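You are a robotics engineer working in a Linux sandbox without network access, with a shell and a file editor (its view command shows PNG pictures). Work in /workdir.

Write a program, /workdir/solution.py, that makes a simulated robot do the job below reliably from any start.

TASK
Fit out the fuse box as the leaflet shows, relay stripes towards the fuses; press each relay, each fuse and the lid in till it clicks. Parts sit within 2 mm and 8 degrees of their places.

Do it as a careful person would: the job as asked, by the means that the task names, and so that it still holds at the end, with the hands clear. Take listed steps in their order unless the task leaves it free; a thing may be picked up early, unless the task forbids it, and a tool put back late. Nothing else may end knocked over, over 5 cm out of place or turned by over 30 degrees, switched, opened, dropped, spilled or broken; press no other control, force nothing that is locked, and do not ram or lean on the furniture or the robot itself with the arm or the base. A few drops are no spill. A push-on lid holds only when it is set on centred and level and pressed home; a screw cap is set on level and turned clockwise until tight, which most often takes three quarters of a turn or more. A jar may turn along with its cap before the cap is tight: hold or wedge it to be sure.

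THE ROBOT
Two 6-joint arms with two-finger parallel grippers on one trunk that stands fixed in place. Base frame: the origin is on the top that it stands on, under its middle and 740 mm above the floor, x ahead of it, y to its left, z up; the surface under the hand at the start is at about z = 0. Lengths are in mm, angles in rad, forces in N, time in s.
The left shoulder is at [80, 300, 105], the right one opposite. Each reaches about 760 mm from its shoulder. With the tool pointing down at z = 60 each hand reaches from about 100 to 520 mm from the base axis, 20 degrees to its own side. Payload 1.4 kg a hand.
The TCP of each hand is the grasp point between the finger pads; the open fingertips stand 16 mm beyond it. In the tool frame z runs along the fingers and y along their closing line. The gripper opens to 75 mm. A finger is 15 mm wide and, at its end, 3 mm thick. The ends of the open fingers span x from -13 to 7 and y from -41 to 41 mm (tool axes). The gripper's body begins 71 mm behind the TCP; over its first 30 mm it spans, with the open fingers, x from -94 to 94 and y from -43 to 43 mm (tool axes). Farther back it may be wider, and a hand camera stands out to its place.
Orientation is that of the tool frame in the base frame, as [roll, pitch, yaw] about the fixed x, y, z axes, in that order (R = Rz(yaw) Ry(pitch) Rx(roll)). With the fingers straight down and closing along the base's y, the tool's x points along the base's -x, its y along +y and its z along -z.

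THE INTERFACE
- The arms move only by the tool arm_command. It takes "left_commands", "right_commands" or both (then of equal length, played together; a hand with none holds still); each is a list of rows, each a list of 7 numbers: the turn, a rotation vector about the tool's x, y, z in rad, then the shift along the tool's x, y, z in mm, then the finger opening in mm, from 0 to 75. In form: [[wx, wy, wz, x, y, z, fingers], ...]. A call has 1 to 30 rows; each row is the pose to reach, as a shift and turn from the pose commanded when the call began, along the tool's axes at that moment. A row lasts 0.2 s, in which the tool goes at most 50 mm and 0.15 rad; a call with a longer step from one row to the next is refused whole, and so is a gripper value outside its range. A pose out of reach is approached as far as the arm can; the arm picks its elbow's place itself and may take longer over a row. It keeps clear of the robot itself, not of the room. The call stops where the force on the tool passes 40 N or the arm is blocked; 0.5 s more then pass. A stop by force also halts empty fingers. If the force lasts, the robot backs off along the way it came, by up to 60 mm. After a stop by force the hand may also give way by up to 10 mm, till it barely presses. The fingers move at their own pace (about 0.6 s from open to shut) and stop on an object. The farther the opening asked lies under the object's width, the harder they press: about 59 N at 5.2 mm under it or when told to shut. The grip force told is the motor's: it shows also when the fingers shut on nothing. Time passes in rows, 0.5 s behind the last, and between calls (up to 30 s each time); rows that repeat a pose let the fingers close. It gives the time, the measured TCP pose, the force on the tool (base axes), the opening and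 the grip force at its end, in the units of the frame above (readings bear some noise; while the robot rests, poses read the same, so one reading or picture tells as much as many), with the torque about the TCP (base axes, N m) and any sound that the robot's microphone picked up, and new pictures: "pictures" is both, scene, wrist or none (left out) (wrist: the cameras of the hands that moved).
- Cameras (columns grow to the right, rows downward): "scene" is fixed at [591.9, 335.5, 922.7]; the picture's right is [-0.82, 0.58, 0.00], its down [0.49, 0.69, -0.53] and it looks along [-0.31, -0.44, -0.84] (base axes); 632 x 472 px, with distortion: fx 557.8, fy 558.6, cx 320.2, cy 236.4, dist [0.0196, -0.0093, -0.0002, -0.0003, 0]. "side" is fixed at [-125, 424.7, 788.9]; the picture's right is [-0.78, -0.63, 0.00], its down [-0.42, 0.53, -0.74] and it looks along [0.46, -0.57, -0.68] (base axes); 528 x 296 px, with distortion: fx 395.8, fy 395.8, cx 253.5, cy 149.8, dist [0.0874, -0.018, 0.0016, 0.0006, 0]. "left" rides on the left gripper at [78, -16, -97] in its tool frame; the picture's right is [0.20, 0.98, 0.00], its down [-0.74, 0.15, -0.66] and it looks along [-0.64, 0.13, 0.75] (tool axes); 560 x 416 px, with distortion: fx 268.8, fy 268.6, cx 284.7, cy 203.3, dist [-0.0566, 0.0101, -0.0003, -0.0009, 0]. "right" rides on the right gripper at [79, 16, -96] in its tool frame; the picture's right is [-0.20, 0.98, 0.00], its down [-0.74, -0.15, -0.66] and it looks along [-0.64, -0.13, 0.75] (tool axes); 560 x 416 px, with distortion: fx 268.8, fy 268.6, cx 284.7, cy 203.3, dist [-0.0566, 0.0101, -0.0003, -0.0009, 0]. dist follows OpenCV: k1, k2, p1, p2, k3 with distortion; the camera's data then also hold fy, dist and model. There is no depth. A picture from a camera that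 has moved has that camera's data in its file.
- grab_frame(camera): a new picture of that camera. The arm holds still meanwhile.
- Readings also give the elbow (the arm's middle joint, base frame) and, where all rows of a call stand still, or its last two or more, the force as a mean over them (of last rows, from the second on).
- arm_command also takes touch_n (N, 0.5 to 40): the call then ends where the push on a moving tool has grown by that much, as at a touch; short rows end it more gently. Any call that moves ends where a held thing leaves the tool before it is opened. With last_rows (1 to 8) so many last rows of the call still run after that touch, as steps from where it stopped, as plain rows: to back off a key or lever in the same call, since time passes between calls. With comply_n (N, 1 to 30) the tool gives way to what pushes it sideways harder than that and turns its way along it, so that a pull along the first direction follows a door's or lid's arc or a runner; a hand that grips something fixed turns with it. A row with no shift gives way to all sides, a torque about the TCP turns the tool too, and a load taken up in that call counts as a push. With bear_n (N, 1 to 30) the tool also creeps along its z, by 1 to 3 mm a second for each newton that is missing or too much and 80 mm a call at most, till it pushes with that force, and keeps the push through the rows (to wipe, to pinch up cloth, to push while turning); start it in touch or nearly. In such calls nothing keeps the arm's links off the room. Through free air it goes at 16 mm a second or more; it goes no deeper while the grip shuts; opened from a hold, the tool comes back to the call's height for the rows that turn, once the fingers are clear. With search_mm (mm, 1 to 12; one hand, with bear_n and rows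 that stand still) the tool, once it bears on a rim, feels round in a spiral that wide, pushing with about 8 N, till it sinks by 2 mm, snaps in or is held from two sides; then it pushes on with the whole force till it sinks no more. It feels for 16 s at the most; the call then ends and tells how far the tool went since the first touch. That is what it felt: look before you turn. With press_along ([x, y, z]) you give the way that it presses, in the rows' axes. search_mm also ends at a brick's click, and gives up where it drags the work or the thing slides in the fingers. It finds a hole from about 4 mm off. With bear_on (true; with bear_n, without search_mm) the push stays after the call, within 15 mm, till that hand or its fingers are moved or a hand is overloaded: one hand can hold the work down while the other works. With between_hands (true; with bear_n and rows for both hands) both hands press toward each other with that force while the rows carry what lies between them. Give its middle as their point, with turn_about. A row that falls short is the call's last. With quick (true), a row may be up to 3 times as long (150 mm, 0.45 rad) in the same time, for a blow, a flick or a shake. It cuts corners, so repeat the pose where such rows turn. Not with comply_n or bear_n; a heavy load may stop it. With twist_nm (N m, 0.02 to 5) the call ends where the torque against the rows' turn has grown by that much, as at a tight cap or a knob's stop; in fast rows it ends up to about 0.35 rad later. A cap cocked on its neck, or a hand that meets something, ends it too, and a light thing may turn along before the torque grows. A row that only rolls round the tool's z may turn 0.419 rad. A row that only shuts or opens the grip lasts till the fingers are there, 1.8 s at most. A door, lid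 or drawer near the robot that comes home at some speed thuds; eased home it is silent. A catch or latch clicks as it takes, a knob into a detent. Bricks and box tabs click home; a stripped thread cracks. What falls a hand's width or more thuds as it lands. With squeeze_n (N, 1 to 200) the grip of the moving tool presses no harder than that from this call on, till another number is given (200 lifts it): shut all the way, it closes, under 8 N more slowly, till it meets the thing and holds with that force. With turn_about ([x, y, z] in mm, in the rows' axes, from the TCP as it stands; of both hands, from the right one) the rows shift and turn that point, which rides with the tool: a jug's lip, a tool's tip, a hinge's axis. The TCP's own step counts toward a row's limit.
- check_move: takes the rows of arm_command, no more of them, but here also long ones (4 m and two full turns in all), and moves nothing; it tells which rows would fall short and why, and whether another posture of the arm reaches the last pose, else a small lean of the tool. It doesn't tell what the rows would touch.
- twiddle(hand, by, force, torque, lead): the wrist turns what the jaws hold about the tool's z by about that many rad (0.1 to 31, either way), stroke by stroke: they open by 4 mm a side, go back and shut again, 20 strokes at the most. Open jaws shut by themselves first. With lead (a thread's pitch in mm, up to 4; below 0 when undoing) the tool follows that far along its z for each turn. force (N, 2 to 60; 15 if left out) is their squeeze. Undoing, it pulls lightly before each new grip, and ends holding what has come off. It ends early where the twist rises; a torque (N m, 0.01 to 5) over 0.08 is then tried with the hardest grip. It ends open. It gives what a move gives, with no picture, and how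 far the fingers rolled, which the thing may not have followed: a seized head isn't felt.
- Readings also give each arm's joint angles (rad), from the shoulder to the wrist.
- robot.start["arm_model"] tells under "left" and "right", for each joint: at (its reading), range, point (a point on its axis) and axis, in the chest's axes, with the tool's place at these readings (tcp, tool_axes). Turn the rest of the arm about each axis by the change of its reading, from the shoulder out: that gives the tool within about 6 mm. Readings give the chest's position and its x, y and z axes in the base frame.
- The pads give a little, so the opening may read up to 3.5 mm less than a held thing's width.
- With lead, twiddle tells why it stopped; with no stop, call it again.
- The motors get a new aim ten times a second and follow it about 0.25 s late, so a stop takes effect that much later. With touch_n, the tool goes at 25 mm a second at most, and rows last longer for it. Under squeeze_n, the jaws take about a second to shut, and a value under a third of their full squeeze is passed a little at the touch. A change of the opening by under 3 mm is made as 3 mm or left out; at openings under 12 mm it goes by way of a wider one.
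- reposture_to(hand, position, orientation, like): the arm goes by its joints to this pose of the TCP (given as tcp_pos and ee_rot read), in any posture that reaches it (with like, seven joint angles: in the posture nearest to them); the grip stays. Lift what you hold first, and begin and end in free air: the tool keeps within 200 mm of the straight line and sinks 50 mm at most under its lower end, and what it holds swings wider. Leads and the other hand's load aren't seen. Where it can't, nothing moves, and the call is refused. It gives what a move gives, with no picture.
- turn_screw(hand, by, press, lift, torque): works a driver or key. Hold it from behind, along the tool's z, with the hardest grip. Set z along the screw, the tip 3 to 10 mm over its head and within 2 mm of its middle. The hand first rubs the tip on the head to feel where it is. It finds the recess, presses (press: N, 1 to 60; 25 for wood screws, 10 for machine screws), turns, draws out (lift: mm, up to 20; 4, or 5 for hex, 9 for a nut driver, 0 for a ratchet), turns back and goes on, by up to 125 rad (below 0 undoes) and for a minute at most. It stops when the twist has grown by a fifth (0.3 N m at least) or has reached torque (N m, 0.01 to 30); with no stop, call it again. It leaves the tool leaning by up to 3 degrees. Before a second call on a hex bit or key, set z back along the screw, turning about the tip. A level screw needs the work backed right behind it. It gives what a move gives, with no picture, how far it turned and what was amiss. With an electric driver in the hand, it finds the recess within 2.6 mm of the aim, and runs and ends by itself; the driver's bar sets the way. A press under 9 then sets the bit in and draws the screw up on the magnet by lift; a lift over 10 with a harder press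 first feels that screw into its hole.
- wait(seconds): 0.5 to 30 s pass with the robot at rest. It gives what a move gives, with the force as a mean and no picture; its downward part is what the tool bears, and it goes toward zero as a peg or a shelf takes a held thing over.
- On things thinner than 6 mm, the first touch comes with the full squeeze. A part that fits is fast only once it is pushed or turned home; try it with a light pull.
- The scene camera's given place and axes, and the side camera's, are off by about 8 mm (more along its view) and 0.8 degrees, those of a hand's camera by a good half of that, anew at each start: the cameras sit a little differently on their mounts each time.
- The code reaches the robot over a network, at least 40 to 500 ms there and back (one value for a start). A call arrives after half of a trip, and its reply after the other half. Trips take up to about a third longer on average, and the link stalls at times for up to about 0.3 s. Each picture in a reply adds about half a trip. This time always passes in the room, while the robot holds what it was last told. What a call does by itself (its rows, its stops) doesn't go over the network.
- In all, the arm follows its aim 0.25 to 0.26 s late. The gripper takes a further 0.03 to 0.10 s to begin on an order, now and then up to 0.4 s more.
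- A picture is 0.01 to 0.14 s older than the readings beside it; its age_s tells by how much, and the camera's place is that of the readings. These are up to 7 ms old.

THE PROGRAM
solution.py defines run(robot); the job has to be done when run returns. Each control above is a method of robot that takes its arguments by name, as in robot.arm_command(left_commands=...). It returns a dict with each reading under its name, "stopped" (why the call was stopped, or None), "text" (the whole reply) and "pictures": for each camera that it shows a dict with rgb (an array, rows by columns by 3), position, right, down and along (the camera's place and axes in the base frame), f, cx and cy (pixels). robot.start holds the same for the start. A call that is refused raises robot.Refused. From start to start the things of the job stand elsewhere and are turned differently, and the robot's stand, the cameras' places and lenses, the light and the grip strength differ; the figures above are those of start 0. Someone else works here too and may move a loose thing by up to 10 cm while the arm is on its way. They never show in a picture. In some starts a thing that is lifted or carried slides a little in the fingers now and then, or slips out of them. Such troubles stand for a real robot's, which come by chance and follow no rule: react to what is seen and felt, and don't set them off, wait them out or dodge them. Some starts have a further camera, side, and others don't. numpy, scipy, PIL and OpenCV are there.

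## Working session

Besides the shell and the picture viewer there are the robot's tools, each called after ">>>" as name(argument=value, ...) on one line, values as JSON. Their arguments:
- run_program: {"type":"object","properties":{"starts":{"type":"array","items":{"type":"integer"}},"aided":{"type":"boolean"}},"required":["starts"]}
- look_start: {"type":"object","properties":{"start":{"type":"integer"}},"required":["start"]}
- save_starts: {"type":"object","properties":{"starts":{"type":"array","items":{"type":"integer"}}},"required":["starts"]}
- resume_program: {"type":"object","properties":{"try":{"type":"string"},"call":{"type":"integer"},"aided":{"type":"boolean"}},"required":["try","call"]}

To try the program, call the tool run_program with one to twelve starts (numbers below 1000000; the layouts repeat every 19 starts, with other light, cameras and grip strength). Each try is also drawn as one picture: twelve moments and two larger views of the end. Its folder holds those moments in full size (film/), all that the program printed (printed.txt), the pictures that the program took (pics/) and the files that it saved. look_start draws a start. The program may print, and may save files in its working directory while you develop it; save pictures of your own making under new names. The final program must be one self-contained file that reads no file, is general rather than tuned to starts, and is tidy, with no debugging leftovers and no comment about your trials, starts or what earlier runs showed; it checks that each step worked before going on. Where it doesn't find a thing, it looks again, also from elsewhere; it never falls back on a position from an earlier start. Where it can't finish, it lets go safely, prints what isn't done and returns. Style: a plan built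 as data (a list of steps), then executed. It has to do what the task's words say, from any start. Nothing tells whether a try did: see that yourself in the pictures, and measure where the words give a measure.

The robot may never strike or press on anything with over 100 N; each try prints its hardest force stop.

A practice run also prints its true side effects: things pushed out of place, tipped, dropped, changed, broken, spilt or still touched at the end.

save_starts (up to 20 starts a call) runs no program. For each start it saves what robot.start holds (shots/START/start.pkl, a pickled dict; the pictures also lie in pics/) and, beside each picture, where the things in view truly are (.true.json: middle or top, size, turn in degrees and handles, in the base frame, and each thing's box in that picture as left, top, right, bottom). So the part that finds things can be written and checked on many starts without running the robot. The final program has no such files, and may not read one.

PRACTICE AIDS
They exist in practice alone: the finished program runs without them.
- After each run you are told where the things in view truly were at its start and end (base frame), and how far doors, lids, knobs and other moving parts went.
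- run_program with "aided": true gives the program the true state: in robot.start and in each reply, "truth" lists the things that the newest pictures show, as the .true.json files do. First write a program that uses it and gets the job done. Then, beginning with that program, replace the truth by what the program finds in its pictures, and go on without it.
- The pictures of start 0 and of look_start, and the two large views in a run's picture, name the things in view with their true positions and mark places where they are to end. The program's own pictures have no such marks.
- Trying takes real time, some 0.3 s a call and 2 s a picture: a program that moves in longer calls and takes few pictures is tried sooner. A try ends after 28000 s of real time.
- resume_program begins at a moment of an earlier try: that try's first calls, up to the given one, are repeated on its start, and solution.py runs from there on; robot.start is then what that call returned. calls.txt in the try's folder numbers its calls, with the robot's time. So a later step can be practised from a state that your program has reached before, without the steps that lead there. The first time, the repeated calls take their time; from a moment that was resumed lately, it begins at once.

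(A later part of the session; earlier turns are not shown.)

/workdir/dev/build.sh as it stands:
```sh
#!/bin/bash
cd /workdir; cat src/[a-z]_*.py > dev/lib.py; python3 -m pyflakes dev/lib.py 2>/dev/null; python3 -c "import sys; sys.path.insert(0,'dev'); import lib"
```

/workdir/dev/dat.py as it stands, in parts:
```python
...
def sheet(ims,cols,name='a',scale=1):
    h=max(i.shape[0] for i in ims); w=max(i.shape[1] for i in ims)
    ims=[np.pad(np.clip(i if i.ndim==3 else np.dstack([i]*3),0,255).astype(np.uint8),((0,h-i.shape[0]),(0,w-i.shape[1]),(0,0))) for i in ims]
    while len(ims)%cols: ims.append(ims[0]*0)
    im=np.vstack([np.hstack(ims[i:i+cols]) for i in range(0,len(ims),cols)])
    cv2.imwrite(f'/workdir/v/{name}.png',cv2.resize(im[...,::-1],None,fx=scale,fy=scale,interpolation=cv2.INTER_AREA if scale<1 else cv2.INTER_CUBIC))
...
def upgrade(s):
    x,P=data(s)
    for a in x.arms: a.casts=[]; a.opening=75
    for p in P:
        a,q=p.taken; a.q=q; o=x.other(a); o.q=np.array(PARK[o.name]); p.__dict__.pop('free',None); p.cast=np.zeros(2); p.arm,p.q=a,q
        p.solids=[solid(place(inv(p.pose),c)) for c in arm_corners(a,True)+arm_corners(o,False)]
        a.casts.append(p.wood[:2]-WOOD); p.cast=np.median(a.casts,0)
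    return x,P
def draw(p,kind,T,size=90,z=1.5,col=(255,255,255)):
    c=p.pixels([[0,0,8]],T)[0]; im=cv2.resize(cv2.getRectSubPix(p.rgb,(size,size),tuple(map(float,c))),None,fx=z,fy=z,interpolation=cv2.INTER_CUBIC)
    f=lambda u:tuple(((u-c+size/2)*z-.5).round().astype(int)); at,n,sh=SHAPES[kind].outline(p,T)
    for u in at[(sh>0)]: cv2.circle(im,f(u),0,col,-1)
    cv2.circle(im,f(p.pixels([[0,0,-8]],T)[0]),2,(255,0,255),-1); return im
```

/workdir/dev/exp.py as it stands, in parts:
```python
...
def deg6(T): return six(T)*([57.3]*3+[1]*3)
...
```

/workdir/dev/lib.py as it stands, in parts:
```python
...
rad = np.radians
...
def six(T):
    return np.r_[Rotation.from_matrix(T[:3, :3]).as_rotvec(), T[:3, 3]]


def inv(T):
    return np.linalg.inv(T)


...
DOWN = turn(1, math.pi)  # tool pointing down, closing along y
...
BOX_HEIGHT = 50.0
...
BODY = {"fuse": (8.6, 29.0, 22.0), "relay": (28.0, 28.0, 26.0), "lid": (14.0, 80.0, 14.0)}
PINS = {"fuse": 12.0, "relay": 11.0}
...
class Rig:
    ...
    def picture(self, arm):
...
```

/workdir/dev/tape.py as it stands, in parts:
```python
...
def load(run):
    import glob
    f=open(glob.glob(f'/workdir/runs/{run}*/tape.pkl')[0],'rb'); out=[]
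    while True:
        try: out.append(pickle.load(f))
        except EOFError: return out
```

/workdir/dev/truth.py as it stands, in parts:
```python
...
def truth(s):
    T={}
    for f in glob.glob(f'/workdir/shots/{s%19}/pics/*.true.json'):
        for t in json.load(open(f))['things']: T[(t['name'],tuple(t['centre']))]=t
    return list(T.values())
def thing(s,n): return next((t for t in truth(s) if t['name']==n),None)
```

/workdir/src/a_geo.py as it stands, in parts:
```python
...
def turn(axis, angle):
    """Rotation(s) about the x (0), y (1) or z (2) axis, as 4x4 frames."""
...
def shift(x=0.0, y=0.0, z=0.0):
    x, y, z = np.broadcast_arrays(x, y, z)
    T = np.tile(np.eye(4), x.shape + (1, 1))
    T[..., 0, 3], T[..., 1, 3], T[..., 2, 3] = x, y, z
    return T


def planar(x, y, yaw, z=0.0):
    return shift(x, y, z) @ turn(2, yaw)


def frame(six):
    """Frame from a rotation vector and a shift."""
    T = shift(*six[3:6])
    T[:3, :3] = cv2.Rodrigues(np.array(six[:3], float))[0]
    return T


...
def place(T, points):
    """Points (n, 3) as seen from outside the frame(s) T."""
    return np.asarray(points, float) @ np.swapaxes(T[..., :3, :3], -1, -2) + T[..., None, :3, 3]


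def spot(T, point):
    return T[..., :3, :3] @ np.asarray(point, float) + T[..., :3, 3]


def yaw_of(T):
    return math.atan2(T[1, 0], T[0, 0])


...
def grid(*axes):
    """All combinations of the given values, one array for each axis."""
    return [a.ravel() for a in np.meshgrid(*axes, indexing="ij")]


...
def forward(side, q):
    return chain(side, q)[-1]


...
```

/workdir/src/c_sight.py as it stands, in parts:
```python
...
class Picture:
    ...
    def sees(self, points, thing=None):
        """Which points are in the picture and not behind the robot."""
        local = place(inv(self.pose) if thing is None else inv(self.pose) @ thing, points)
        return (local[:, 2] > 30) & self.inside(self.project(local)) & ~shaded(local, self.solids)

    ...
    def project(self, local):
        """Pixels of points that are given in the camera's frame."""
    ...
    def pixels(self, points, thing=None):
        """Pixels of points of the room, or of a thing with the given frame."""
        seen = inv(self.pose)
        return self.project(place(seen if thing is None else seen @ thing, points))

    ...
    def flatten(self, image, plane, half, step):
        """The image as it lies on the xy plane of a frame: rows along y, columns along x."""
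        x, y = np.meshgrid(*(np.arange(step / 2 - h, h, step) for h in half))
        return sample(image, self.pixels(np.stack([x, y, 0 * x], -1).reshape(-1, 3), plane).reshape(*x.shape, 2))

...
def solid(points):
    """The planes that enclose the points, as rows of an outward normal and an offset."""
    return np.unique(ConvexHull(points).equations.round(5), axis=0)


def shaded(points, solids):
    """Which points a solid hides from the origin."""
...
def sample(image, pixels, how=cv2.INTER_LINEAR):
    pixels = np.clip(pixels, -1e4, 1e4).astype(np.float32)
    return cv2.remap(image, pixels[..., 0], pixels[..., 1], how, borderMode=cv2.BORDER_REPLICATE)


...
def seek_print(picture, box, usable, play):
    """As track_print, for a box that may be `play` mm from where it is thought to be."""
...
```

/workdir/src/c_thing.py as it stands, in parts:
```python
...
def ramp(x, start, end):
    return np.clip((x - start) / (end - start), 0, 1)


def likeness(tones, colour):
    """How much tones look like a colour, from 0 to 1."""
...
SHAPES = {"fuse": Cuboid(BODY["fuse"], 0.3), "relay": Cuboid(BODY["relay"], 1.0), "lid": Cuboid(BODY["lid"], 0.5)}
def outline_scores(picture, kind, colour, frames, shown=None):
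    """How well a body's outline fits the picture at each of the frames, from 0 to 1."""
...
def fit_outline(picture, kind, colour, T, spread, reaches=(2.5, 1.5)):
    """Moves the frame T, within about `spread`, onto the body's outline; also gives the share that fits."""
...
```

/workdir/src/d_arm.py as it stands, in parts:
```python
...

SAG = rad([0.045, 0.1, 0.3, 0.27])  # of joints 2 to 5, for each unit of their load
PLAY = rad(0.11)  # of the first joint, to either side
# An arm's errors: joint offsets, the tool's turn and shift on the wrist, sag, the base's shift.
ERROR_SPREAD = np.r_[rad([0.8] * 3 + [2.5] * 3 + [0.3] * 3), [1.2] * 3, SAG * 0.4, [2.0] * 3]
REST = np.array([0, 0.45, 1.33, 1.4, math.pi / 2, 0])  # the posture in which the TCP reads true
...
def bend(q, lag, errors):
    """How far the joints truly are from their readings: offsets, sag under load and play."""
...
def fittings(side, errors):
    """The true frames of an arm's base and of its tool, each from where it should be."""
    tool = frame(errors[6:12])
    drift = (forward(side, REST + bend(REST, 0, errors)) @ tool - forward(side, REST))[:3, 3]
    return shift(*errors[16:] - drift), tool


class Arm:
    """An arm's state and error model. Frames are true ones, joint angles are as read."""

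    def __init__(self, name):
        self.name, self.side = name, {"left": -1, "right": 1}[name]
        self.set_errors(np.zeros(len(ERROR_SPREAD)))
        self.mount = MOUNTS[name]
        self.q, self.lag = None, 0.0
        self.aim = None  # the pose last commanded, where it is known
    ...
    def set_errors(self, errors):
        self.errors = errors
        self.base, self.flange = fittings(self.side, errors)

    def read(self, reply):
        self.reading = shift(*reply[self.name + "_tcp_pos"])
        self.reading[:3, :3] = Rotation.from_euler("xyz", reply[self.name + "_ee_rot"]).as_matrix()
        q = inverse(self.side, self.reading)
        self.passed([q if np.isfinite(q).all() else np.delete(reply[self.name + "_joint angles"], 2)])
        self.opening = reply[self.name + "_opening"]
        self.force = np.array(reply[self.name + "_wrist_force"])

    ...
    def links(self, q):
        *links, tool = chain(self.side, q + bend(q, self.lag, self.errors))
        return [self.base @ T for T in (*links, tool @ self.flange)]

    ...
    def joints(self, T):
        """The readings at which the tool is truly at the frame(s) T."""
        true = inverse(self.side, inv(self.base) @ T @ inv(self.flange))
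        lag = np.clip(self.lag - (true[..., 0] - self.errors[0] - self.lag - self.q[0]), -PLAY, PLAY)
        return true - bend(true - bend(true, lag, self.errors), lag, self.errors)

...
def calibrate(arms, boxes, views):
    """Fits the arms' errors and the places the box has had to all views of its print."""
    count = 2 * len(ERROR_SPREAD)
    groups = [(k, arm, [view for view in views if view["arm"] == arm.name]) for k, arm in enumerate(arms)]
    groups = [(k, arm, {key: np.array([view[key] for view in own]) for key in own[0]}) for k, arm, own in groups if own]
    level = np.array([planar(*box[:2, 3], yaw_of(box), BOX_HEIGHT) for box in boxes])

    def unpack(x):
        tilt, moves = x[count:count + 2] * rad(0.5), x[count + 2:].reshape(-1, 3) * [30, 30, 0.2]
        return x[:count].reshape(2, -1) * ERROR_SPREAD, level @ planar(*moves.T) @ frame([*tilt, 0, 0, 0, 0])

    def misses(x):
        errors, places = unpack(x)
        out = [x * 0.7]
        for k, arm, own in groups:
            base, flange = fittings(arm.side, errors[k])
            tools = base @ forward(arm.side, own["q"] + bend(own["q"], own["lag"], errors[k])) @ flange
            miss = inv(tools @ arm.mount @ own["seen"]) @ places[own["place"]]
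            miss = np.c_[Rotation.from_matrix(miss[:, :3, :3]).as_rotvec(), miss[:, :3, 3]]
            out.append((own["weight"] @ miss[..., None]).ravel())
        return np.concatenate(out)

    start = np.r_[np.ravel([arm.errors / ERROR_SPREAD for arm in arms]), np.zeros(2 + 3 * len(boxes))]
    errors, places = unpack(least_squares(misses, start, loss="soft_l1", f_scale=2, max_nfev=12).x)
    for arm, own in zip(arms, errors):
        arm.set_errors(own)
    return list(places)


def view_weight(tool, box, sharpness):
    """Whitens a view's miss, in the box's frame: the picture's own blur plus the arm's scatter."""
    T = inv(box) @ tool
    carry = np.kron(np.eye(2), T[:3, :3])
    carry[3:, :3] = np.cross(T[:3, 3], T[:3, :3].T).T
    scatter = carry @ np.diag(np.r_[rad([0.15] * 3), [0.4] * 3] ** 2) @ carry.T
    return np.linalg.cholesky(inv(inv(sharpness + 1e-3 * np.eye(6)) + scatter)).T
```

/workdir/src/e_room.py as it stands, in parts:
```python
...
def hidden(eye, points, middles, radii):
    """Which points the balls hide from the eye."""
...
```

View /workdir/v/a.png

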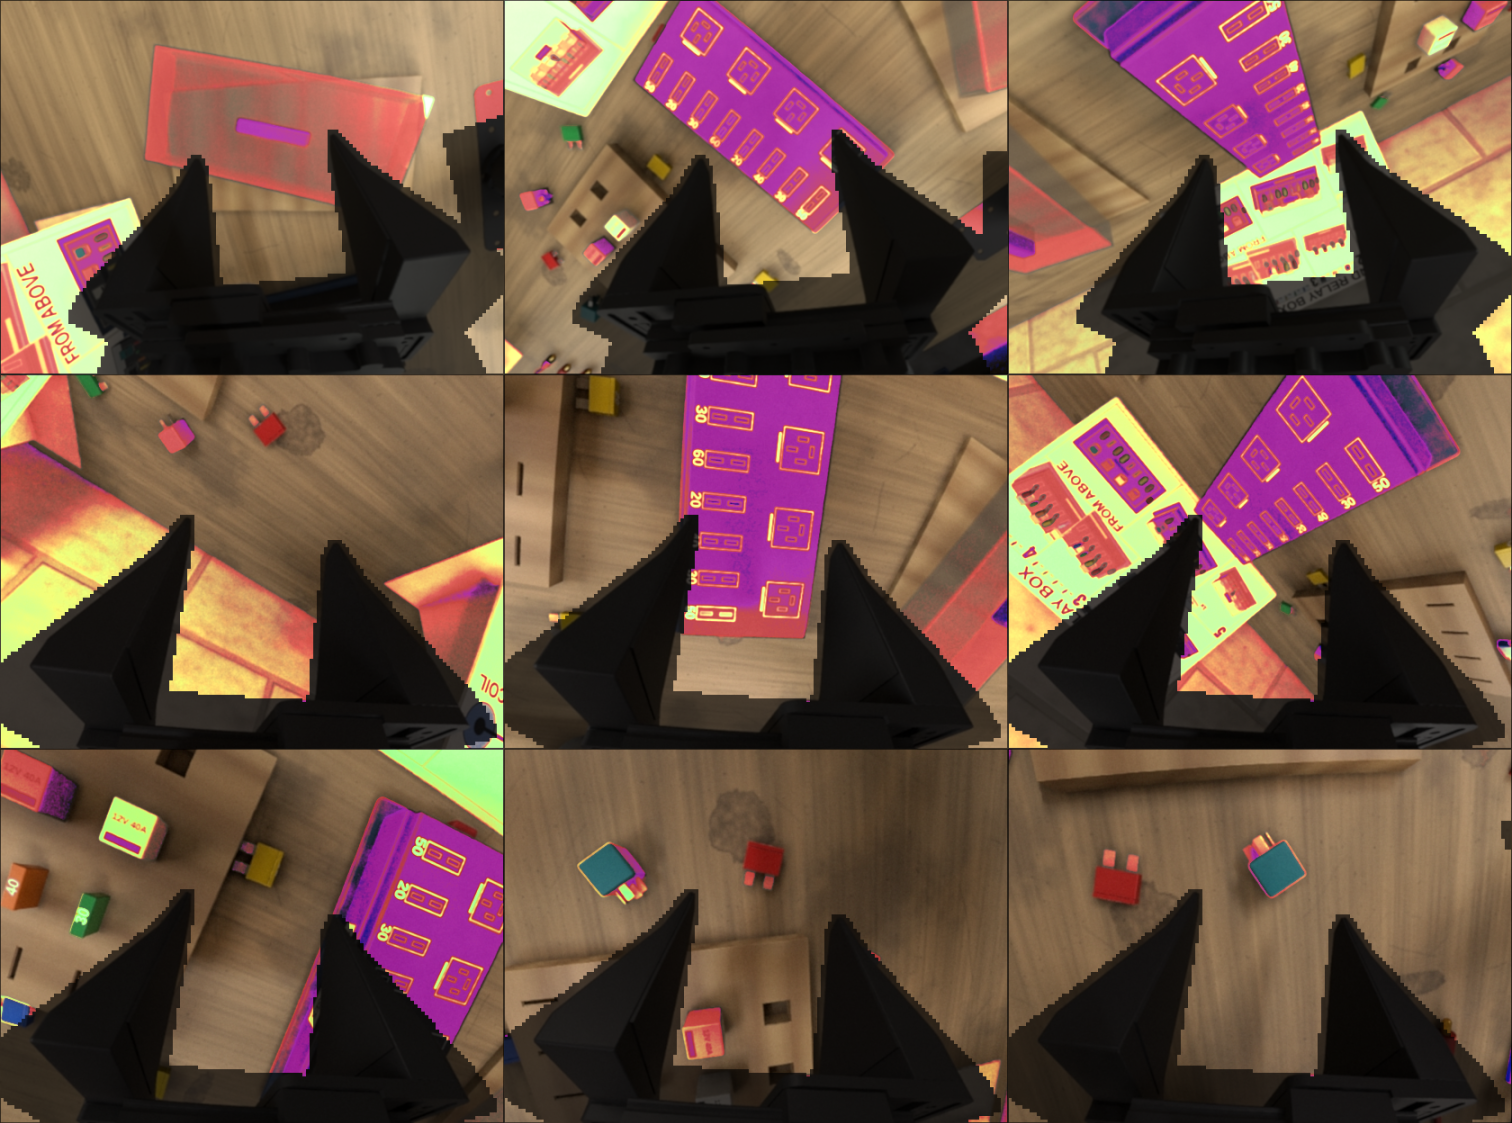

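```bash
cd /workdir; cat >> src/c_thing.py <<'E'


def rests(kind):
    """The ways in which a part can rest, as frames from the point of the surface under its body."""
    thick, _, tall = BODY[kind]
    return {"flat": shift(tall / 2, 0, thick / 2) @ turn(1, -math.pi / 2), "sunk": np.eye(4),
            "upright": shift(z=PINS[kind]), "inverted": shift(z=tall) @ turn(1, math.pi)}


def tones_at(picture, kind, T, points):
    """The tones at points of a part; NaN where they are hidden."""
    shape, seen = SHAPES[kind], inv(picture.pose) @ T
    body = solid(place(seen, shape.middle + (shape.half - 0.3) * np.stack(grid(*[[-1, 1]] * 3), -1)))
    shown = picture.sees(points, T) & ~shaded(place(seen, points), [body])
    return np.where(shown[:, None], sample(picture.tones, picture.pixels(points, T)[None])[0], np.nan)


def pin_score(picture, kind, T):
    """How clearly the pins show where the frame puts them, from 0 to 1."""
    x, own, beside = (0, [-8.25, -8.25, 8.25, 8.25], [-15, -1, 1, 15]) if kind == "fuse" else (6, [-6, -2, 2, 6], [-15, -16, 16, 15])
    on, off = (tones_at(picture, kind, T, np.stack(grid([x], y, [-4, -6, -8, -10]), -1)) for y in (own, beside))
    metal = likeness(on, "metal")
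    marks = metal * (1 - likeness(off, "metal") + ramp(np.linalg.norm(on - off, axis=1), 0.05, 0.35)) / 2
    return np.nansum(marks) / max(np.isfinite(marks).sum(), 6)


def stripe_scores(picture, T):
    """How much darker than the rest the head of a relay is at the stripe's place, for each quarter turn."""
    points = np.stack(grid(np.linspace(-6, 6, 5), [-10.3, -9.5, -8.7], [BODY["relay"][2]]), -1)
    lights = np.array([tones_at(picture, "relay", T @ turn(2, k * math.pi / 2), points)[:, 2] for k in range(4)])
    counts = np.isfinite(lights).sum(1)
    means = np.where(counts >= 6, np.nansum(lights, 1) / np.maximum(counts, 1), np.nan)
    if np.isfinite(means).sum() < 3:
        return np.zeros(4)
    return np.nan_to_num([np.nanmin(np.delete(means, k)) - means[k] for k in range(4)])


def locate(picture, kind, colour, near, poses, reach=6):
    """The frame of a part that rests in one of the poses near a point of a surface, and how well it fits."""
    steps, found = np.arange(-reach, reach + 0.1, 1.5), []
    turns = 4 if kind == "relay" else 2
    x, y, yaw = grid(steps, steps, rad(np.arange(0, 360 / turns, 6)))
    grounds = planar(near[0] + x, near[1] + y, yaw, near[2])
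    for pose in poses:
        rest = rests(kind)[pose]
        ground = grounds[outline_scores(picture, kind, colour, grounds @ rest).argmax()]
        for k in range(turns if pose == "flat" else 1):
            T = ground @ turn(2, k * 2 * math.pi / turns) @ rest
            if pose == "flat":
                mark = pin_score(picture, kind, T)
            elif kind == "relay":
                stripes = stripe_scores(picture, T)
                T, mark = T @ turn(2, stripes.argmax() * math.pi / 2), ramp(stripes.max(), 0, 0.3)
            else:
                mark = 0.3
            found.append((outline_scores(picture, kind, colour, T[None])[0] + 0.5 * mark, mark, T))
    _, mark, T = max(found, key=lambda each: each[0])
    T, share = fit_resting(picture, kind, colour, T)
    return T, share * ramp(mark, 0, 0.2)


def fit_resting(picture, kind, colour, T):
    """As fit_outline, for a thing that can only slide and turn on its surface."""
    upward = abs(T[2, :3]) > 0.7
    return fit_outline(picture, kind, colour, T, np.r_[np.where(upward, 0.1, 1e-4), np.where(upward, 0.01, 3)])
E
dev/build.sh
cat > t.py <<'E'
import sys; sys.path.insert(0,'dev')
from dat import *
ims=[]; rng=np.random.default_rng(0)
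for s in (0,1,2,5,6,9):
    x,P=upgrade(s); row=[]; out=[]
    for p in P:
        t=p.tag
        if isinstance(t,dict) and 'lid' not in t['name']:
            col,kind=t['name'].split(); c=np.array(t['centre'],float); flat=t['tilt']>45
            if flat: c[:2]-=5.7*np.array([np.cos(rad(t['yaw'])),np.sin(rad(t['yaw']))])*(-1 if (s,col)==(5,'grey') else 1)
            c[2]=0 if flat else 20; t0=time.time()
            T,q=locate(p,kind,col,c+[*rng.uniform(-3,3,2),0],['flat'] if flat else ['sunk','flat'])
            e=spot(T,[0,0,5 if kind=='fuse' else 7.5])-t['centre']; dy=((np.degrees(math.atan2(-T[1,2],-T[0,2])) if flat else np.degrees(yaw_of(T)))-t['yaw']+180)%360-180
            T2,q2=fit_outline(p,kind,col,T,np.r_[[1e-4]*3,[20]*3])
            out.append('%s %.1f,%.1f,%.0f q%.2f dz%.1f'%(col[:2],*e[:2],dy,q,(T2-T)[2,3])); row.append(draw(p,kind,T))
    print(s,' | '.join(out),round(time.time()-t0,2))
    ims+=row+[row[0]*0]*(12-len(row))
sheet(ims,12)
E
python3 t.py
```

```text
0 re -1.2,2.5,0 q0.72 dz-4.9 | ye -3.4,3.1,0 q1.00 dz0.8 | gr 0.0,-2.1,106 q0.00 dz-0.0 | bl -4.4,0.0,0 q0.97 dz-1.6 | ye -3.6,4.5,-0 q0.81 dz-2.3 | or 0.4,2.6,-0 q0.69 dz-2.7 | gr -0.6,-0.1,-3 q0.32 dz-1.2 | re -0.1,3.2,-1 q0.68 dz-8.8 | gr -0.4,3.5,-180 q0.64 dz-3.2 | wh -1.3,1.3,180 q0.69 dz-4.7 | gr -2.4,0.9,-0 q0.50 dz-8.2 | te -0.4,3.3,-38 q0.79 dz-0.9 0.08
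1 re -0.8,1.1,1 q1.00 dz-1.6 | ye 0.6,-2.4,1 q0.00 dz-1.9 | ye -0.8,-0.7,0 q1.00 dz0.8 | or 0.1,1.3,-1 q0.79 dz-0.4 | gr -0.5,-0.4,-1 q0.46 dz-8.1 | re -0.9,1.0,-2 q0.70 dz-6.9 | gr -0.8,-0.1,179 q0.73 dz-2.6 | wh -0.7,-0.6,180 q1.00 dz-0.9 | gr -0.8,-0.8,-1 q0.54 dz-9.4 | te -0.9,-1.8,0 q0.73 dz-2.1 0.08
2 re -1.8,-0.5,1 q0.78 dz-3.1 | ye -2.5,-2.5,-0 q0.97 dz0.1 | gr -3.7,0.4,-2 q0.69 dz-0.3 | bl -1.6,-0.1,1 q0.78 dz-1.6 | ye -3.5,-2.2,-1 q0.72 dz-6.7 | or -2.0,0.0,-1 q0.69 dz-1.6 | gr -3.0,-0.5,1 q0.53 dz-6.7 | re -2.2,0.5,0 q0.70 dz-9.7 | gr -2.2,-2.9,-179 q0.47 dz-9.0 | wh -2.4,-2.0,180 q0.94 dz-1.0 | gr -9.8,5.4,-97 q0.36 dz-1.6 | te -1.8,-1.4,0 q0.82 dz-2.9 0.08
5 re -1.1,1.9,0 q1.00 dz-0.2 | ye -1.1,2.2,-0 q0.88 dz-2.4 | gr -0.6,2.2,0 q0.74 dz-6.0 | bl -1.1,0.2,-0 q0.72 dz-6.1 | ye 0.3,-1.2,-179 q0.49 dz-2.4 | or -0.1,1.6,1 q0.47 dz-7.9 | gr 0.2,1.5,-1 q0.55 dz-5.9 | re 2.0,1.2,-0 q0.84 dz-3.4 | gr -0.4,2.0,179 q0.50 dz-6.9 | wh -0.6,0.5,180 q0.80 dz-2.8 | gr -0.7,1.1,-176 q0.75 dz-8.1 | te -1.0,1.1,-1 q0.70 dz-7.7 0.08
6 re -0.6,1.5,-1 q0.53 dz-12.2 | ye -0.7,0.8,-0 q0.94 dz-2.6 | gr 1.1,0.1,-1 q0.56 dz-9.4 | bl -1.3,1.4,0 q0.90 dz-1.0 | ye -0.8,1.0,0 q0.56 dz-5.8 | or -1.3,-0.3,-0 q0.60 dz-9.4 | gr -1.4,-0.0,1 q0.53 dz-9.8 | re -2.2,1.2,-0 q0.94 dz-2.5 | gr 1.0,0.9,-180 q0.80 dz-2.0 | wh 0.2,-0.8,180 q0.89 dz-1.5 | gr 0.1,0.3,5 q0.45 dz-12.6 | te 0.6,-0.1,1 q0.88 dz-3.5 0.08
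9 re -1.9,3.3,-0 q0.84 dz0.5 | ye -1.2,1.9,1 q0.78 dz-4.3 | bl -0.2,1.7,1 q0.72 dz-5.6 | ye -0.4,2.8,-1 q0.73 dz0.8 | or -0.1,4.6,0 q0.71 dz-0.6 | gr -0.2,2.9,-1 q0.58 dz-5.2 | re -0.6,2.2,0 q0.53 dz-5.8 | gr -1.8,0.3,178 q0.41 dz-5.0 | wh -1.2,-0.2,180 q0.80 dz-2.6 | gr -3.3,2.4,-0 q0.79 dz-2.0 | te -0.2,1.3,-0 q0.85 dz-0.0 0.07
```

View /workdir/v/a.png

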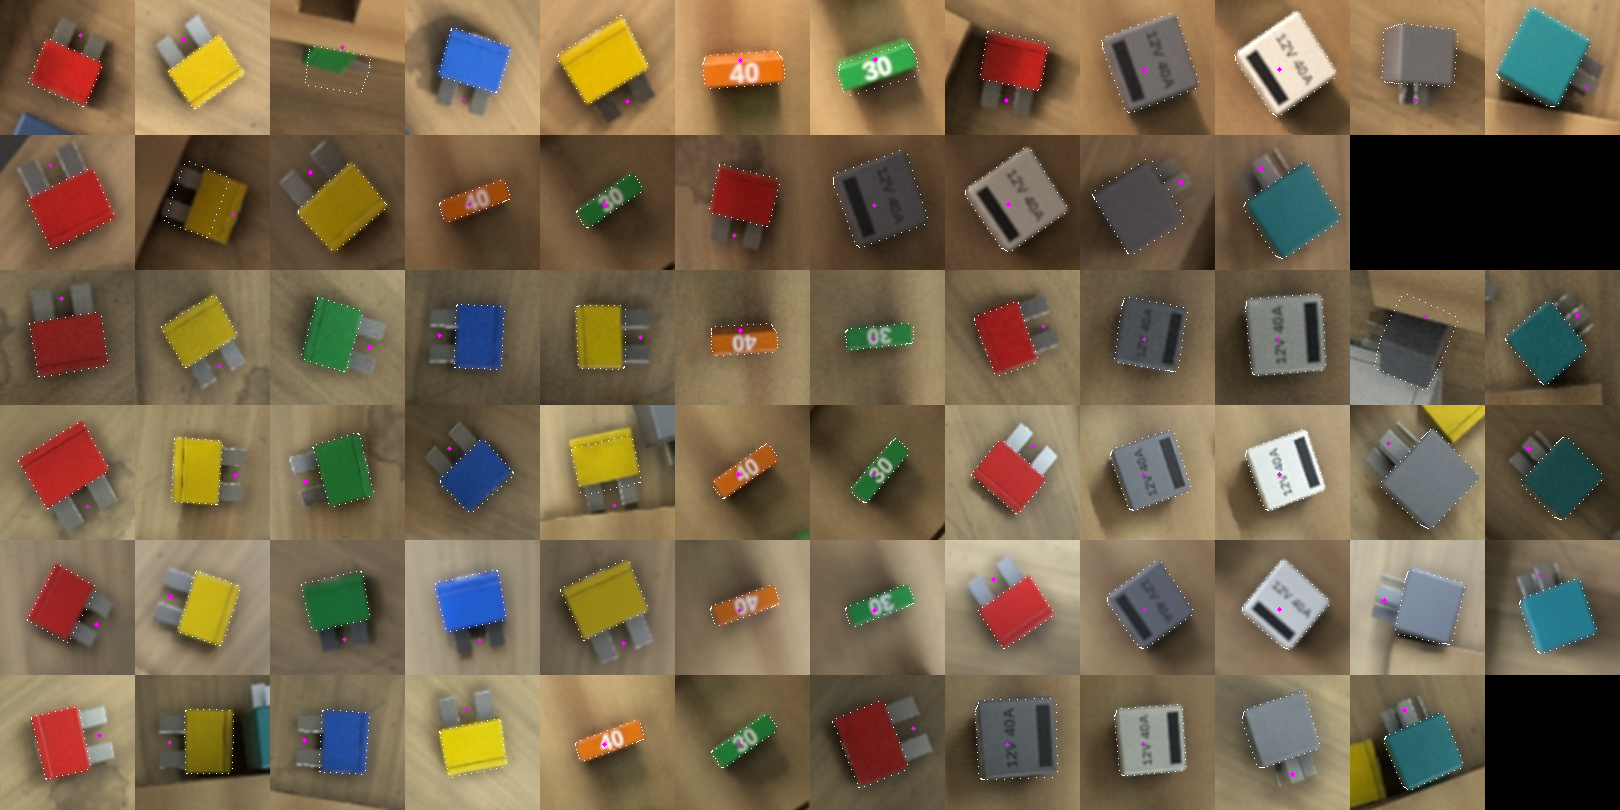

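```bash
cd /workdir; cat > dev/marks.py <<'E'
from dat import *
def marks(s):
    x,P=upgrade(s); obs=[]; b=truth.thing(s,'fuse box'); B=planar(*b['centre'][:2],rad(b['yaw']),50)
    for p in P:
        a=p.arm; T,n,H=seek_print(p,x.boxes[-1],p.sees(PRINT_POINTS,x.boxes[-1]),16) if p.sees(PRINT_POINTS,x.boxes[-1]).sum()>150 else (0,0,0)
        o=dict(arm=a.name,q=p.q,pic=p,box=None,pts=[],px=[])
        if n>150: o['box']=inv(p.pose)@T; o['w']=view_weight(p.pose@inv(a.mount),T,H)
        for t in x.T:
            if t['name'].endswith(('fuse','relay')):
                col,kind=t['name'].split(); c=np.array(t['centre'],float); flat=t['tilt']>45; d=p.pose[:3,3]-c
                if not p.sees(c[None]+[[20,0,0],[-20,0,0],[0,20,0],[0,-20,0]]).all() or np.linalg.norm(d)>380 or d[2]<.75*np.linalg.norm(d): continue
                c[2]=0 if flat else 20
                T,q=locate(p,kind,col,c,['flat'] if flat else ['sunk'],10.5)
                if q>.5: o['pts'].append(t['centre']); o['px'].append(p.pixels([[0,0,5 if kind=='fuse' else 7.5]],T)[0])
        p.rgb=p.rgb[:,:,:0]; [p.__dict__.pop(k,None) for k in ('tones','raw_tones','free')]; obs.append(o)
    return dict(obs=obs,B=B,mount={a.name:a.mount for a in x.arms},err={a.name:a.errors for a in x.arms})
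if __name__=='__main__':
    M={s:marks(s) for s in map(int,sys.argv[1:])}; pickle.dump(M,open('/workdir/v/marks.pkl','wb'))
    for s,m in M.items(): print(s,sum(len(o['pts']) for o in m['obs']),sum(o['box'] is not None for o in m['obs']))
E
cd dev; time python3 marks.py 0 1 2 5 6 9; cd ..
cat > t.py <<'E'
import sys; sys.path.insert(0,'dev')
from dat import *
np.set_printoptions(precision=2)
M=pickle.load(open('v/marks.pkl','rb'))
def fit(s,name,tilt):
    m=M[s]; side=-1 if name=='left' else 1; O=[o for o in m['obs'] if o['arm']==name]; Q=np.array([o['q'] for o in O])
    sp=np.r_[ERROR_SPREAD[:12],SAG*1.5,[5]*3,rad([tilt]*2),.4,.4,rad(.3)]
    def res(z):
        e=z*sp; base,fl=fittings(side,e[:19]); c=shift(60,-300*side,0); base=base@c@frame([*e[19:21],0,0,0,0])@inv(c)
        Cm=base@forward(side,Q+bend(Q,0,e[:19]))@fl@m['mount'][name]; B=m['B']@planar(*e[21:24]); out=[z*.7]
        for o,c in zip(O,Cm):
            if o['box'] is not None: out.append(o['w']@six(inv(c@o['box'])@B))
            if o['pts']: out.append((o['pic'].project(place(inv(c),o['pts']))-o['px']).ravel()/1.2)
        return np.concatenate(out)
    f=least_squares(res,np.zeros(len(sp)),loss='soft_l1',f_scale=2,max_nfev=15); e=f.x*sp
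    print(s,name[0],'cost %.0f/%d'%(f.cost,len(f.fun)),'off',np.degrees(e[:6]),'sag',np.degrees(e[12:16]+SAG),'base',e[16:19].round(1),'tilt',np.degrees(e[19:21]),'fl',e[9:12].round(1))
for tilt in (1e-4,1.5):
    for n in ('left','right'):
        for s in M: fit(s,n,tilt)
E
python3 t.py
```

```text
0 53 18
1 39 18
2 53 18
5 55 17
6 43 18
9 56 18
0 l cost 206/164 off [-0.45  0.05 -0.1  -2.91 -1.66 -1.91] sag [0.07 0.09 0.33 0.65] base [ 0.8 -3.  -5.2] tilt [ 0. -0.] fl [ 0.9 -0.5 -1. ]
1 l cost 146/148 off [-0.16 -0.19 -1.02  0.14 -0.65  1.45] sag [ 0.08  0.15 -0.02 -0.27] base [-0.4 -0.4 -2.1] tilt [ 0. -0.] fl [ 1.  -0.1 -3.3]
2 l cost 108/182 off [ 0.74 -0.78 -0.11  1.4   1.99 -0.68] sag [ 0.07  0.13  0.2  -0.07] base [0.2 0.6 0.3] tilt [ 0. -0.] fl [ 0.8  0.  -1.9]
5 l cost 98/176 off [-0.67 -0.15 -0.98 -4.1  -1.82 -2.39] sag [0.08 0.17 0.46 0.85] base [ 0.  -0.8 -4. ] tilt [ 0. -0.] fl [ 0.9 -0.3  0.5]
6 l cost 95/154 off [ 0.17 -0.13 -0.62  0.49  0.79 -2.11] sag [0.06 0.12 0.34 0.15] base [ 0.   0.2 -1.5] tilt [ 0. -0.] fl [ 0.4 -0.4 -1.1]
9 l cost 142/172 off [ 0.53 -0.52  0.24  0.09  1.73  0.08] sag [0.06 0.   0.32 0.39] base [-0.3 -0.9 -2. ] tilt [ 0. -0.] fl [ 0.7 -0.2 -1.3]
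0 r cost 50/98 off [-0.37 -0.43 -0.09  1.53 -0.02 -3.23] sag [ 0.04 -0.06  0.05 -0.56] base [-0.6 -1.2  0.4] tilt [-0. -0.] fl [ 0.7  0.2 -3.4]
1 r cost 19/86 off [-0.12 -0.13 -0.25 -0.13 -1.18  3.71] sag [ 0.03 -0.02  0.43  0.17] base [-0.3  0.2  0.6] tilt [-0. -0.] fl [ 0.7  0.3 -0.5]
2 r cost 34/80 off [-0.66 -0.14  0.51  2.96  0.32 -2.07] sag [ 0.01  0.    0.38 -0.09] base [-3.6 -1.7  1. ] tilt [-0. -0.] fl [ 0.3  0.4 -1.4]
5 r cost 30/84 off [-0.29 -0.56 -1.15 -1.86 -1.09 -0.04] sag [0.12 0.18 0.23 0.2 ] base [-1.3 -0.3 -2.9] tilt [-0. -0.] fl [ 0.8  0.3 -1.3]
6 r cost 46/88 off [-0.32 -0.37 -0.06  1.37 -0.43  4.12] sag [ 0.03 -0.01  0.28  0.19] base [-1.8 -2.2 -0.5] tilt [-0. -0.] fl [ 0.9  0.1 -0.6]
9 r cost 67/96 off [-0.02 -0.09  1.09  1.64  1.39  2.52] sag [-0.01 -0.17  0.38 -0.4 ] base [-1.4 -1.4  0.8] tilt [-0. -0.] fl [ 0.3  0.4 -3.3]
0 l cost 104/164 off [-0.71 -0.12  0.23 -3.02 -2.07 -1.62] sag [ 0.06 -0.01  0.43  0.29] base [ 0.9 -0.5 -4.9] tilt [ 0.88 -1.06] fl [ 0.7 -0.1 -1.5]
1 l cost 65/148 off [-0.35  0.32 -0.23 -0.2  -0.87  1.75] sag [0.06 0.05 0.36 0.51] base [ 1.3 -0.3 -6.7] tilt [ 0.07 -1.27] fl [ 0.6  0.3 -1.4]
2 l cost 73/182 off [ 0.62 -0.37  0.58  1.18  1.79 -0.53] sag [0.05 0.02 0.45 0.22] base [ 1.   0.8 -1.7] tilt [ 0.15 -0.69] fl [ 0.6 -0.  -0.8]
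5 l cost 73/176 off [-0.72  0.49 -0.85 -4.14 -1.97 -2.26] sag [0.06 0.11 0.47 0.79] base [ 1.1 -0.7 -7.3] tilt [-0.19 -0.76] fl [ 0.9 -0.2  0.1]
6 l cost 33/154 off [-0.01 -0.14 -0.19  0.4   0.46 -1.96] sag [0.05 0.05 0.42 0.23] base [ 0.3  1.1 -1.8] tilt [ 0.4  -0.76] fl [ 0.6 -0.1 -1.1]
9 l cost 92/172 off [0.39 0.06 0.29 0.07 1.35 0.19] sag [ 0.05 -0.02  0.33  0.28] base [ 1.  -0.5 -4.3] tilt [ 0.14 -0.87] fl [ 0.7  0.  -1.5]
0 r cost 23/98 off [-0.26  0.11 -0.45  1.73 -0.14 -2.95] sag [ 0.06 -0.02  0.29  0.2 ] base [ 1.2 -0.7 -4.7] tilt [-0.11 -1.05] fl [ 0.9  0.1 -1.4]
1 r cost 8/86 off [-0.2  -0.15 -0.1  -0.48 -1.35  3.89] sag [0.04 0.03 0.41 0.28] base [ 0.3 -0.1  0.1] tilt [-0.35 -0.31] fl [ 0.8  0.2 -0.5]
2 r cost 10/80 off [-0.26  0.18 -0.01  3.37  0.1  -1.7 ] sag [0.03 0.04 0.4  0.11] base [-0.2 -0.9 -2.3] tilt [-0.12 -0.86] fl [ 0.6  0.3 -1. ]
5 r cost 15/84 off [-0.29 -0.1  -1.32 -1.73 -1.29  0.1 ] sag [0.1  0.17 0.28 0.53] base [ 0.4 -0.5 -5.1] tilt [-0.13 -0.67] fl [ 0.8  0.2 -0.3]
6 r cost 17/88 off [-0.15 -0.28  0.38  1.22 -0.68  4.54] sag [ 0.07 -0.04  0.42  0.5 ] base [ 0.3 -0.5 -2.9] tilt [-0.14 -0.74] fl [ 0.9 -0.  -0.2]
9 r cost 23/96 off [ 0.18  0.46 -0.13  1.59  1.07  2.87] sag [0.04 0.08 0.48 0.13] base [ 1.3 -1.  -4.8] tilt [-0.15 -1.24] fl [ 0.8  0.2 -1.5]
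real	1m10.962s
user	1m10.976s
sys	0m1.536s
```

```bash
cd /workdir; python3 - <<'E'
p='src/d_arm.py'; s=open(p).read()
s=s.replace('SAG = rad([0.045, 0.1, 0.3, 0.27])','SAG = rad([0.055, 0.04, 0.39, 0.3])')
s=s.replace('''sag, the base's shift.
ERROR_SPREAD = np.r_[rad([0.8] * 3 + [2.5] * 3 + [0.3] * 3), [1.2] * 3, SAG * 0.4, [2.0] * 3]''','''sag, the base's tilt and shift.
ERROR_SPREAD = np.r_[rad([0.5, 0.35, 0.6, 2.5, 2.5, 2.5, 0.3, 0.3, 0.3]), [0.4, 0.4, 0.6],
                     rad([0.015, 0.05, 0.06, 0.15, 0.2, 0.2]), [1.0] * 3]''')
i=s.index('    tool = frame(errors[6:12])'); j=s.index('class Arm')
s=s[:i]+'''    base, tool = frame([*errors[16:18] + rad([-0.17 * side, -0.85]), 0, 0, 0, 0]), frame(errors[6:12]) @ shift(0.7, 0, -1.1)
    drift = (base @ forward(side, REST + bend(REST, 0, errors)) @ frame(errors[6:12]) - forward(side, REST))[:3, 3]
    return shift(*errors[18:] - drift) @ base, tool


'''+s[j:]
s=s.replace('''        tilt, moves = x[count:count + 2] * rad(0.5), x[count + 2:].reshape(-1, 3) * [30, 30, 0.2]
        return x[:count].reshape(2, -1) * ERROR_SPREAD, level @ planar(*moves.T) @ frame([*tilt, 0, 0, 0, 0])''','''        moves = x[count:].reshape(-1, 3) * [30, 30, 0.2]
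        return x[:count].reshape(2, -1) * ERROR_SPREAD, np.array(boxes) @ planar(*moves.T)''')
s=s.replace("    level = np.array([planar(*box[:2, 3], yaw_of(box), BOX_HEIGHT) for box in boxes])\n","").replace("np.zeros(2 + 3 * len(boxes))","np.zeros(3 * len(boxes))")
open(p,'w').write(s)
E
dev/build.sh
cat > t.py <<'E'
import sys; sys.path.insert(0,'dev')
from dat import *
np.set_printoptions(precision=1)
M=pickle.load(open('v/marks.pkl','rb'))
def full(s,name):
    m=M[s]; side=-1 if name=='left' else 1; O=[o for o in m['obs'] if o['arm']==name]; Q=np.array([o['q'] for o in O])
    sp=np.r_[ERROR_SPREAD*1.5,.4,.4,rad(.3)]
    def res(z):
        e=z*sp; base,fl=fittings(side,e[:21]); Cm=base@forward(side,Q+bend(Q,0,e[:21]))@fl@m['mount'][name]; B=m['B']@planar(*e[21:24]); out=[z*.7]
        for o,c in zip(O,Cm):
            if o['box'] is not None: out.append(o['w']@six(inv(c@o['box'])@B))
            if o['pts']: out.append((o['pic'].project(place(inv(c),o['pts']))-o['px']).ravel()/1.2)
        return np.concatenate(out)
    f=least_squares(res,np.zeros(len(sp)),loss='soft_l1',f_scale=2,max_nfev=15); a=Arm(name); a.set_errors((f.x*sp)[:21]); return a,f
for s,m in M.items():
    arms=[Arm('left'),Arm('right')]
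    for a in arms: a.mount=m['mount'][a.name]; a.q=REST
    V=[dict(arm=o['arm'],q=o['q'],lag=0,seen=o['box'],place=0,weight=o['w']) for o in m['obs'] if o['box'] is not None and isinstance(o['pic'].tag,str)]
    B=calibrate(arms,[m['B']],V); B=calibrate(arms,B,V); a,f=full(s,'left'); L=arms[0]
    G=np.array([planar(x,y,0,20)@DOWN for x,y in ((150,50),(350,-50),(520,100),(520,330),(300,400))]); q=L.joints(G)
    print(s,len(V),deg6(inv(m['B'])@B[0])[2:5],'cost %.0f'%f.cost,*(a.links(q)[-1]-L.links(q)[-1])[:,:3,3],'base',a.errors[18:])
E
python3 t.py
```

```text
0 17 [-0.1 -1.   0.4] cost 104 [ 0.1 -1.9 -0.3] [ 0.3 -1.6  0.2] [nan nan nan] [nan nan nan] [-0.3 -1.5  0.2] base [-0.4 -2.1 -0.2]
1 17 [-0.3 -0.5 -0.1] cost 65 [-0.1 -0.1  0.2] [-0.2 -0.1  0.1] [nan nan nan] [-0.6 -0.3 -0.7] [-0.6 -0.4 -0.5] base [-0.5 -0.5 -0.3]
2 18 [ 0.3  0.7 -0. ] cost 73 [ 0.1  0.5 -0. ] [ 0.   0.3 -0. ] [nan nan nan] [0.5 0.3 0.4] [0.6 0.5 0.4] base [0.2 0.5 1. ]
5 17 [-0.1  1.  -0.2] cost 74 [-0.  -1.2 -0.4] [-0.2 -0.9 -0.8] [nan nan nan] [nan nan nan] [ 0.  -0.6 -2.1] base [ 0.3 -0.7 -3. ]
6 17 [ 0.   0.2 -0.3] cost 33 [ 0.6 -1.4  0. ] [ 0.7  0.  -0.1] [nan nan nan] [-0.8  1.   0.2] [-0.2  0.6  0.3] base [-0.5  0.3  1.3]
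9 17 [ 0.2 -0.3 -0.2] cost 91 [ 0.5 -1.  -0.3] [ 0.3 -0.9 -0.1] [nan nan nan] [-0.2 -1.1 -1. ] [-0.  -1.2 -1.1] base [-0.1 -0.7 -0.5]
```

```bash
cd /workdir; python3 - <<'E'
p='dev/dat.py'; s=open(p).read()
s=s.replace("    for a in x.arms: a.casts=[]; a.opening=75\n","""    for a in x.arms: a.casts=[]; a.opening=75; a.set_errors(np.zeros(len(ERROR_SPREAD)))
    b=x.boxes[-1]; x.boxes=[planar(*b[:2,3],yaw_of(b),50)]
    for p in P: a,q=p.taken; p.raw=a.links(q)[-1]@a.mount
    x.boxes=calibrate(x.arms,calibrate(x.arms,x.boxes,x.views),x.views)
    for p in P: a,q=p.taken; p.pose=a.links(q)[-1]@a.mount
""")
open(p,'w').write(s)
E
cat > t.py <<'E'
import sys; sys.path.insert(0,'dev')
from dat import *
def mos(P,plane,half,st):
    acc=0; W=1e-9
    for p in P:
        X,Y=np.meshgrid(*(np.arange(st/2-h,h,st) for h in half)); pts=place(plane,np.stack([X,Y,0*X],-1).reshape(-1,3))
        d=pts-p.pose[:3,3]; r=np.linalg.norm(d,axis=1); w=((-d[:,2]/r)**12/(r/300)**8).reshape(X.shape)*(d@p.pose[:3,2]>.4*r).reshape(X.shape)
        w=w*p.flatten(p.free,plane,half,st); acc=acc+p.flatten(p.rgb,plane,half,st)*w[...,None]; W=W+w
    im=acc/W[...,None]; g=int(20/st); im[::g,::3]=255; im[::3,::g]=255; return im
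x,P=upgrade(9); ims=[mos(P,planar(354.5,140,0,20),(140,100),.4)]
ims.append(mos(P,x.boxes[0]@shift(-60,0,-45),(140,100),.4))
x,P=upgrade(5); ims.append(mos(P,planar(563,-148,rad(5),0)@turn(2,math.pi/2),(280,200),.8))
ims.append(mos(P,planar(60,-300,math.pi/2,4),(140,100),.4))
sheet(ims,2)
B=x.boxes[0]; ims=[]
for p in P[4:11:2]+P[17:24:5]:
    im=(255*(p.rgb/255)**.7).astype(np.uint8)
    for lo,hi in (((-130,-55,-10),(130,55,0)),((-135,-60,-42),(135,60,-10)),((-150,-68,-50),(150,68,-44)),((-147,-14,-44),(-135,14,-10))):
        V=np.stack(grid(*zip(lo,hi)),-1)
        for i in range(8):
            for j in (1,2,4):
                if not i&j:
                    for u in p.pixels(np.linspace(V[i],V[i|j],2+int(np.linalg.norm(V[i]-V[i|j])/5)),B): cv2.circle(im,tuple(u.round().astype(int)),0,(255,255,0),-1)
    ims.append(im[:300])
sheet(ims,3,'b')
E
python3 t.py
```

```text
(no output)
```

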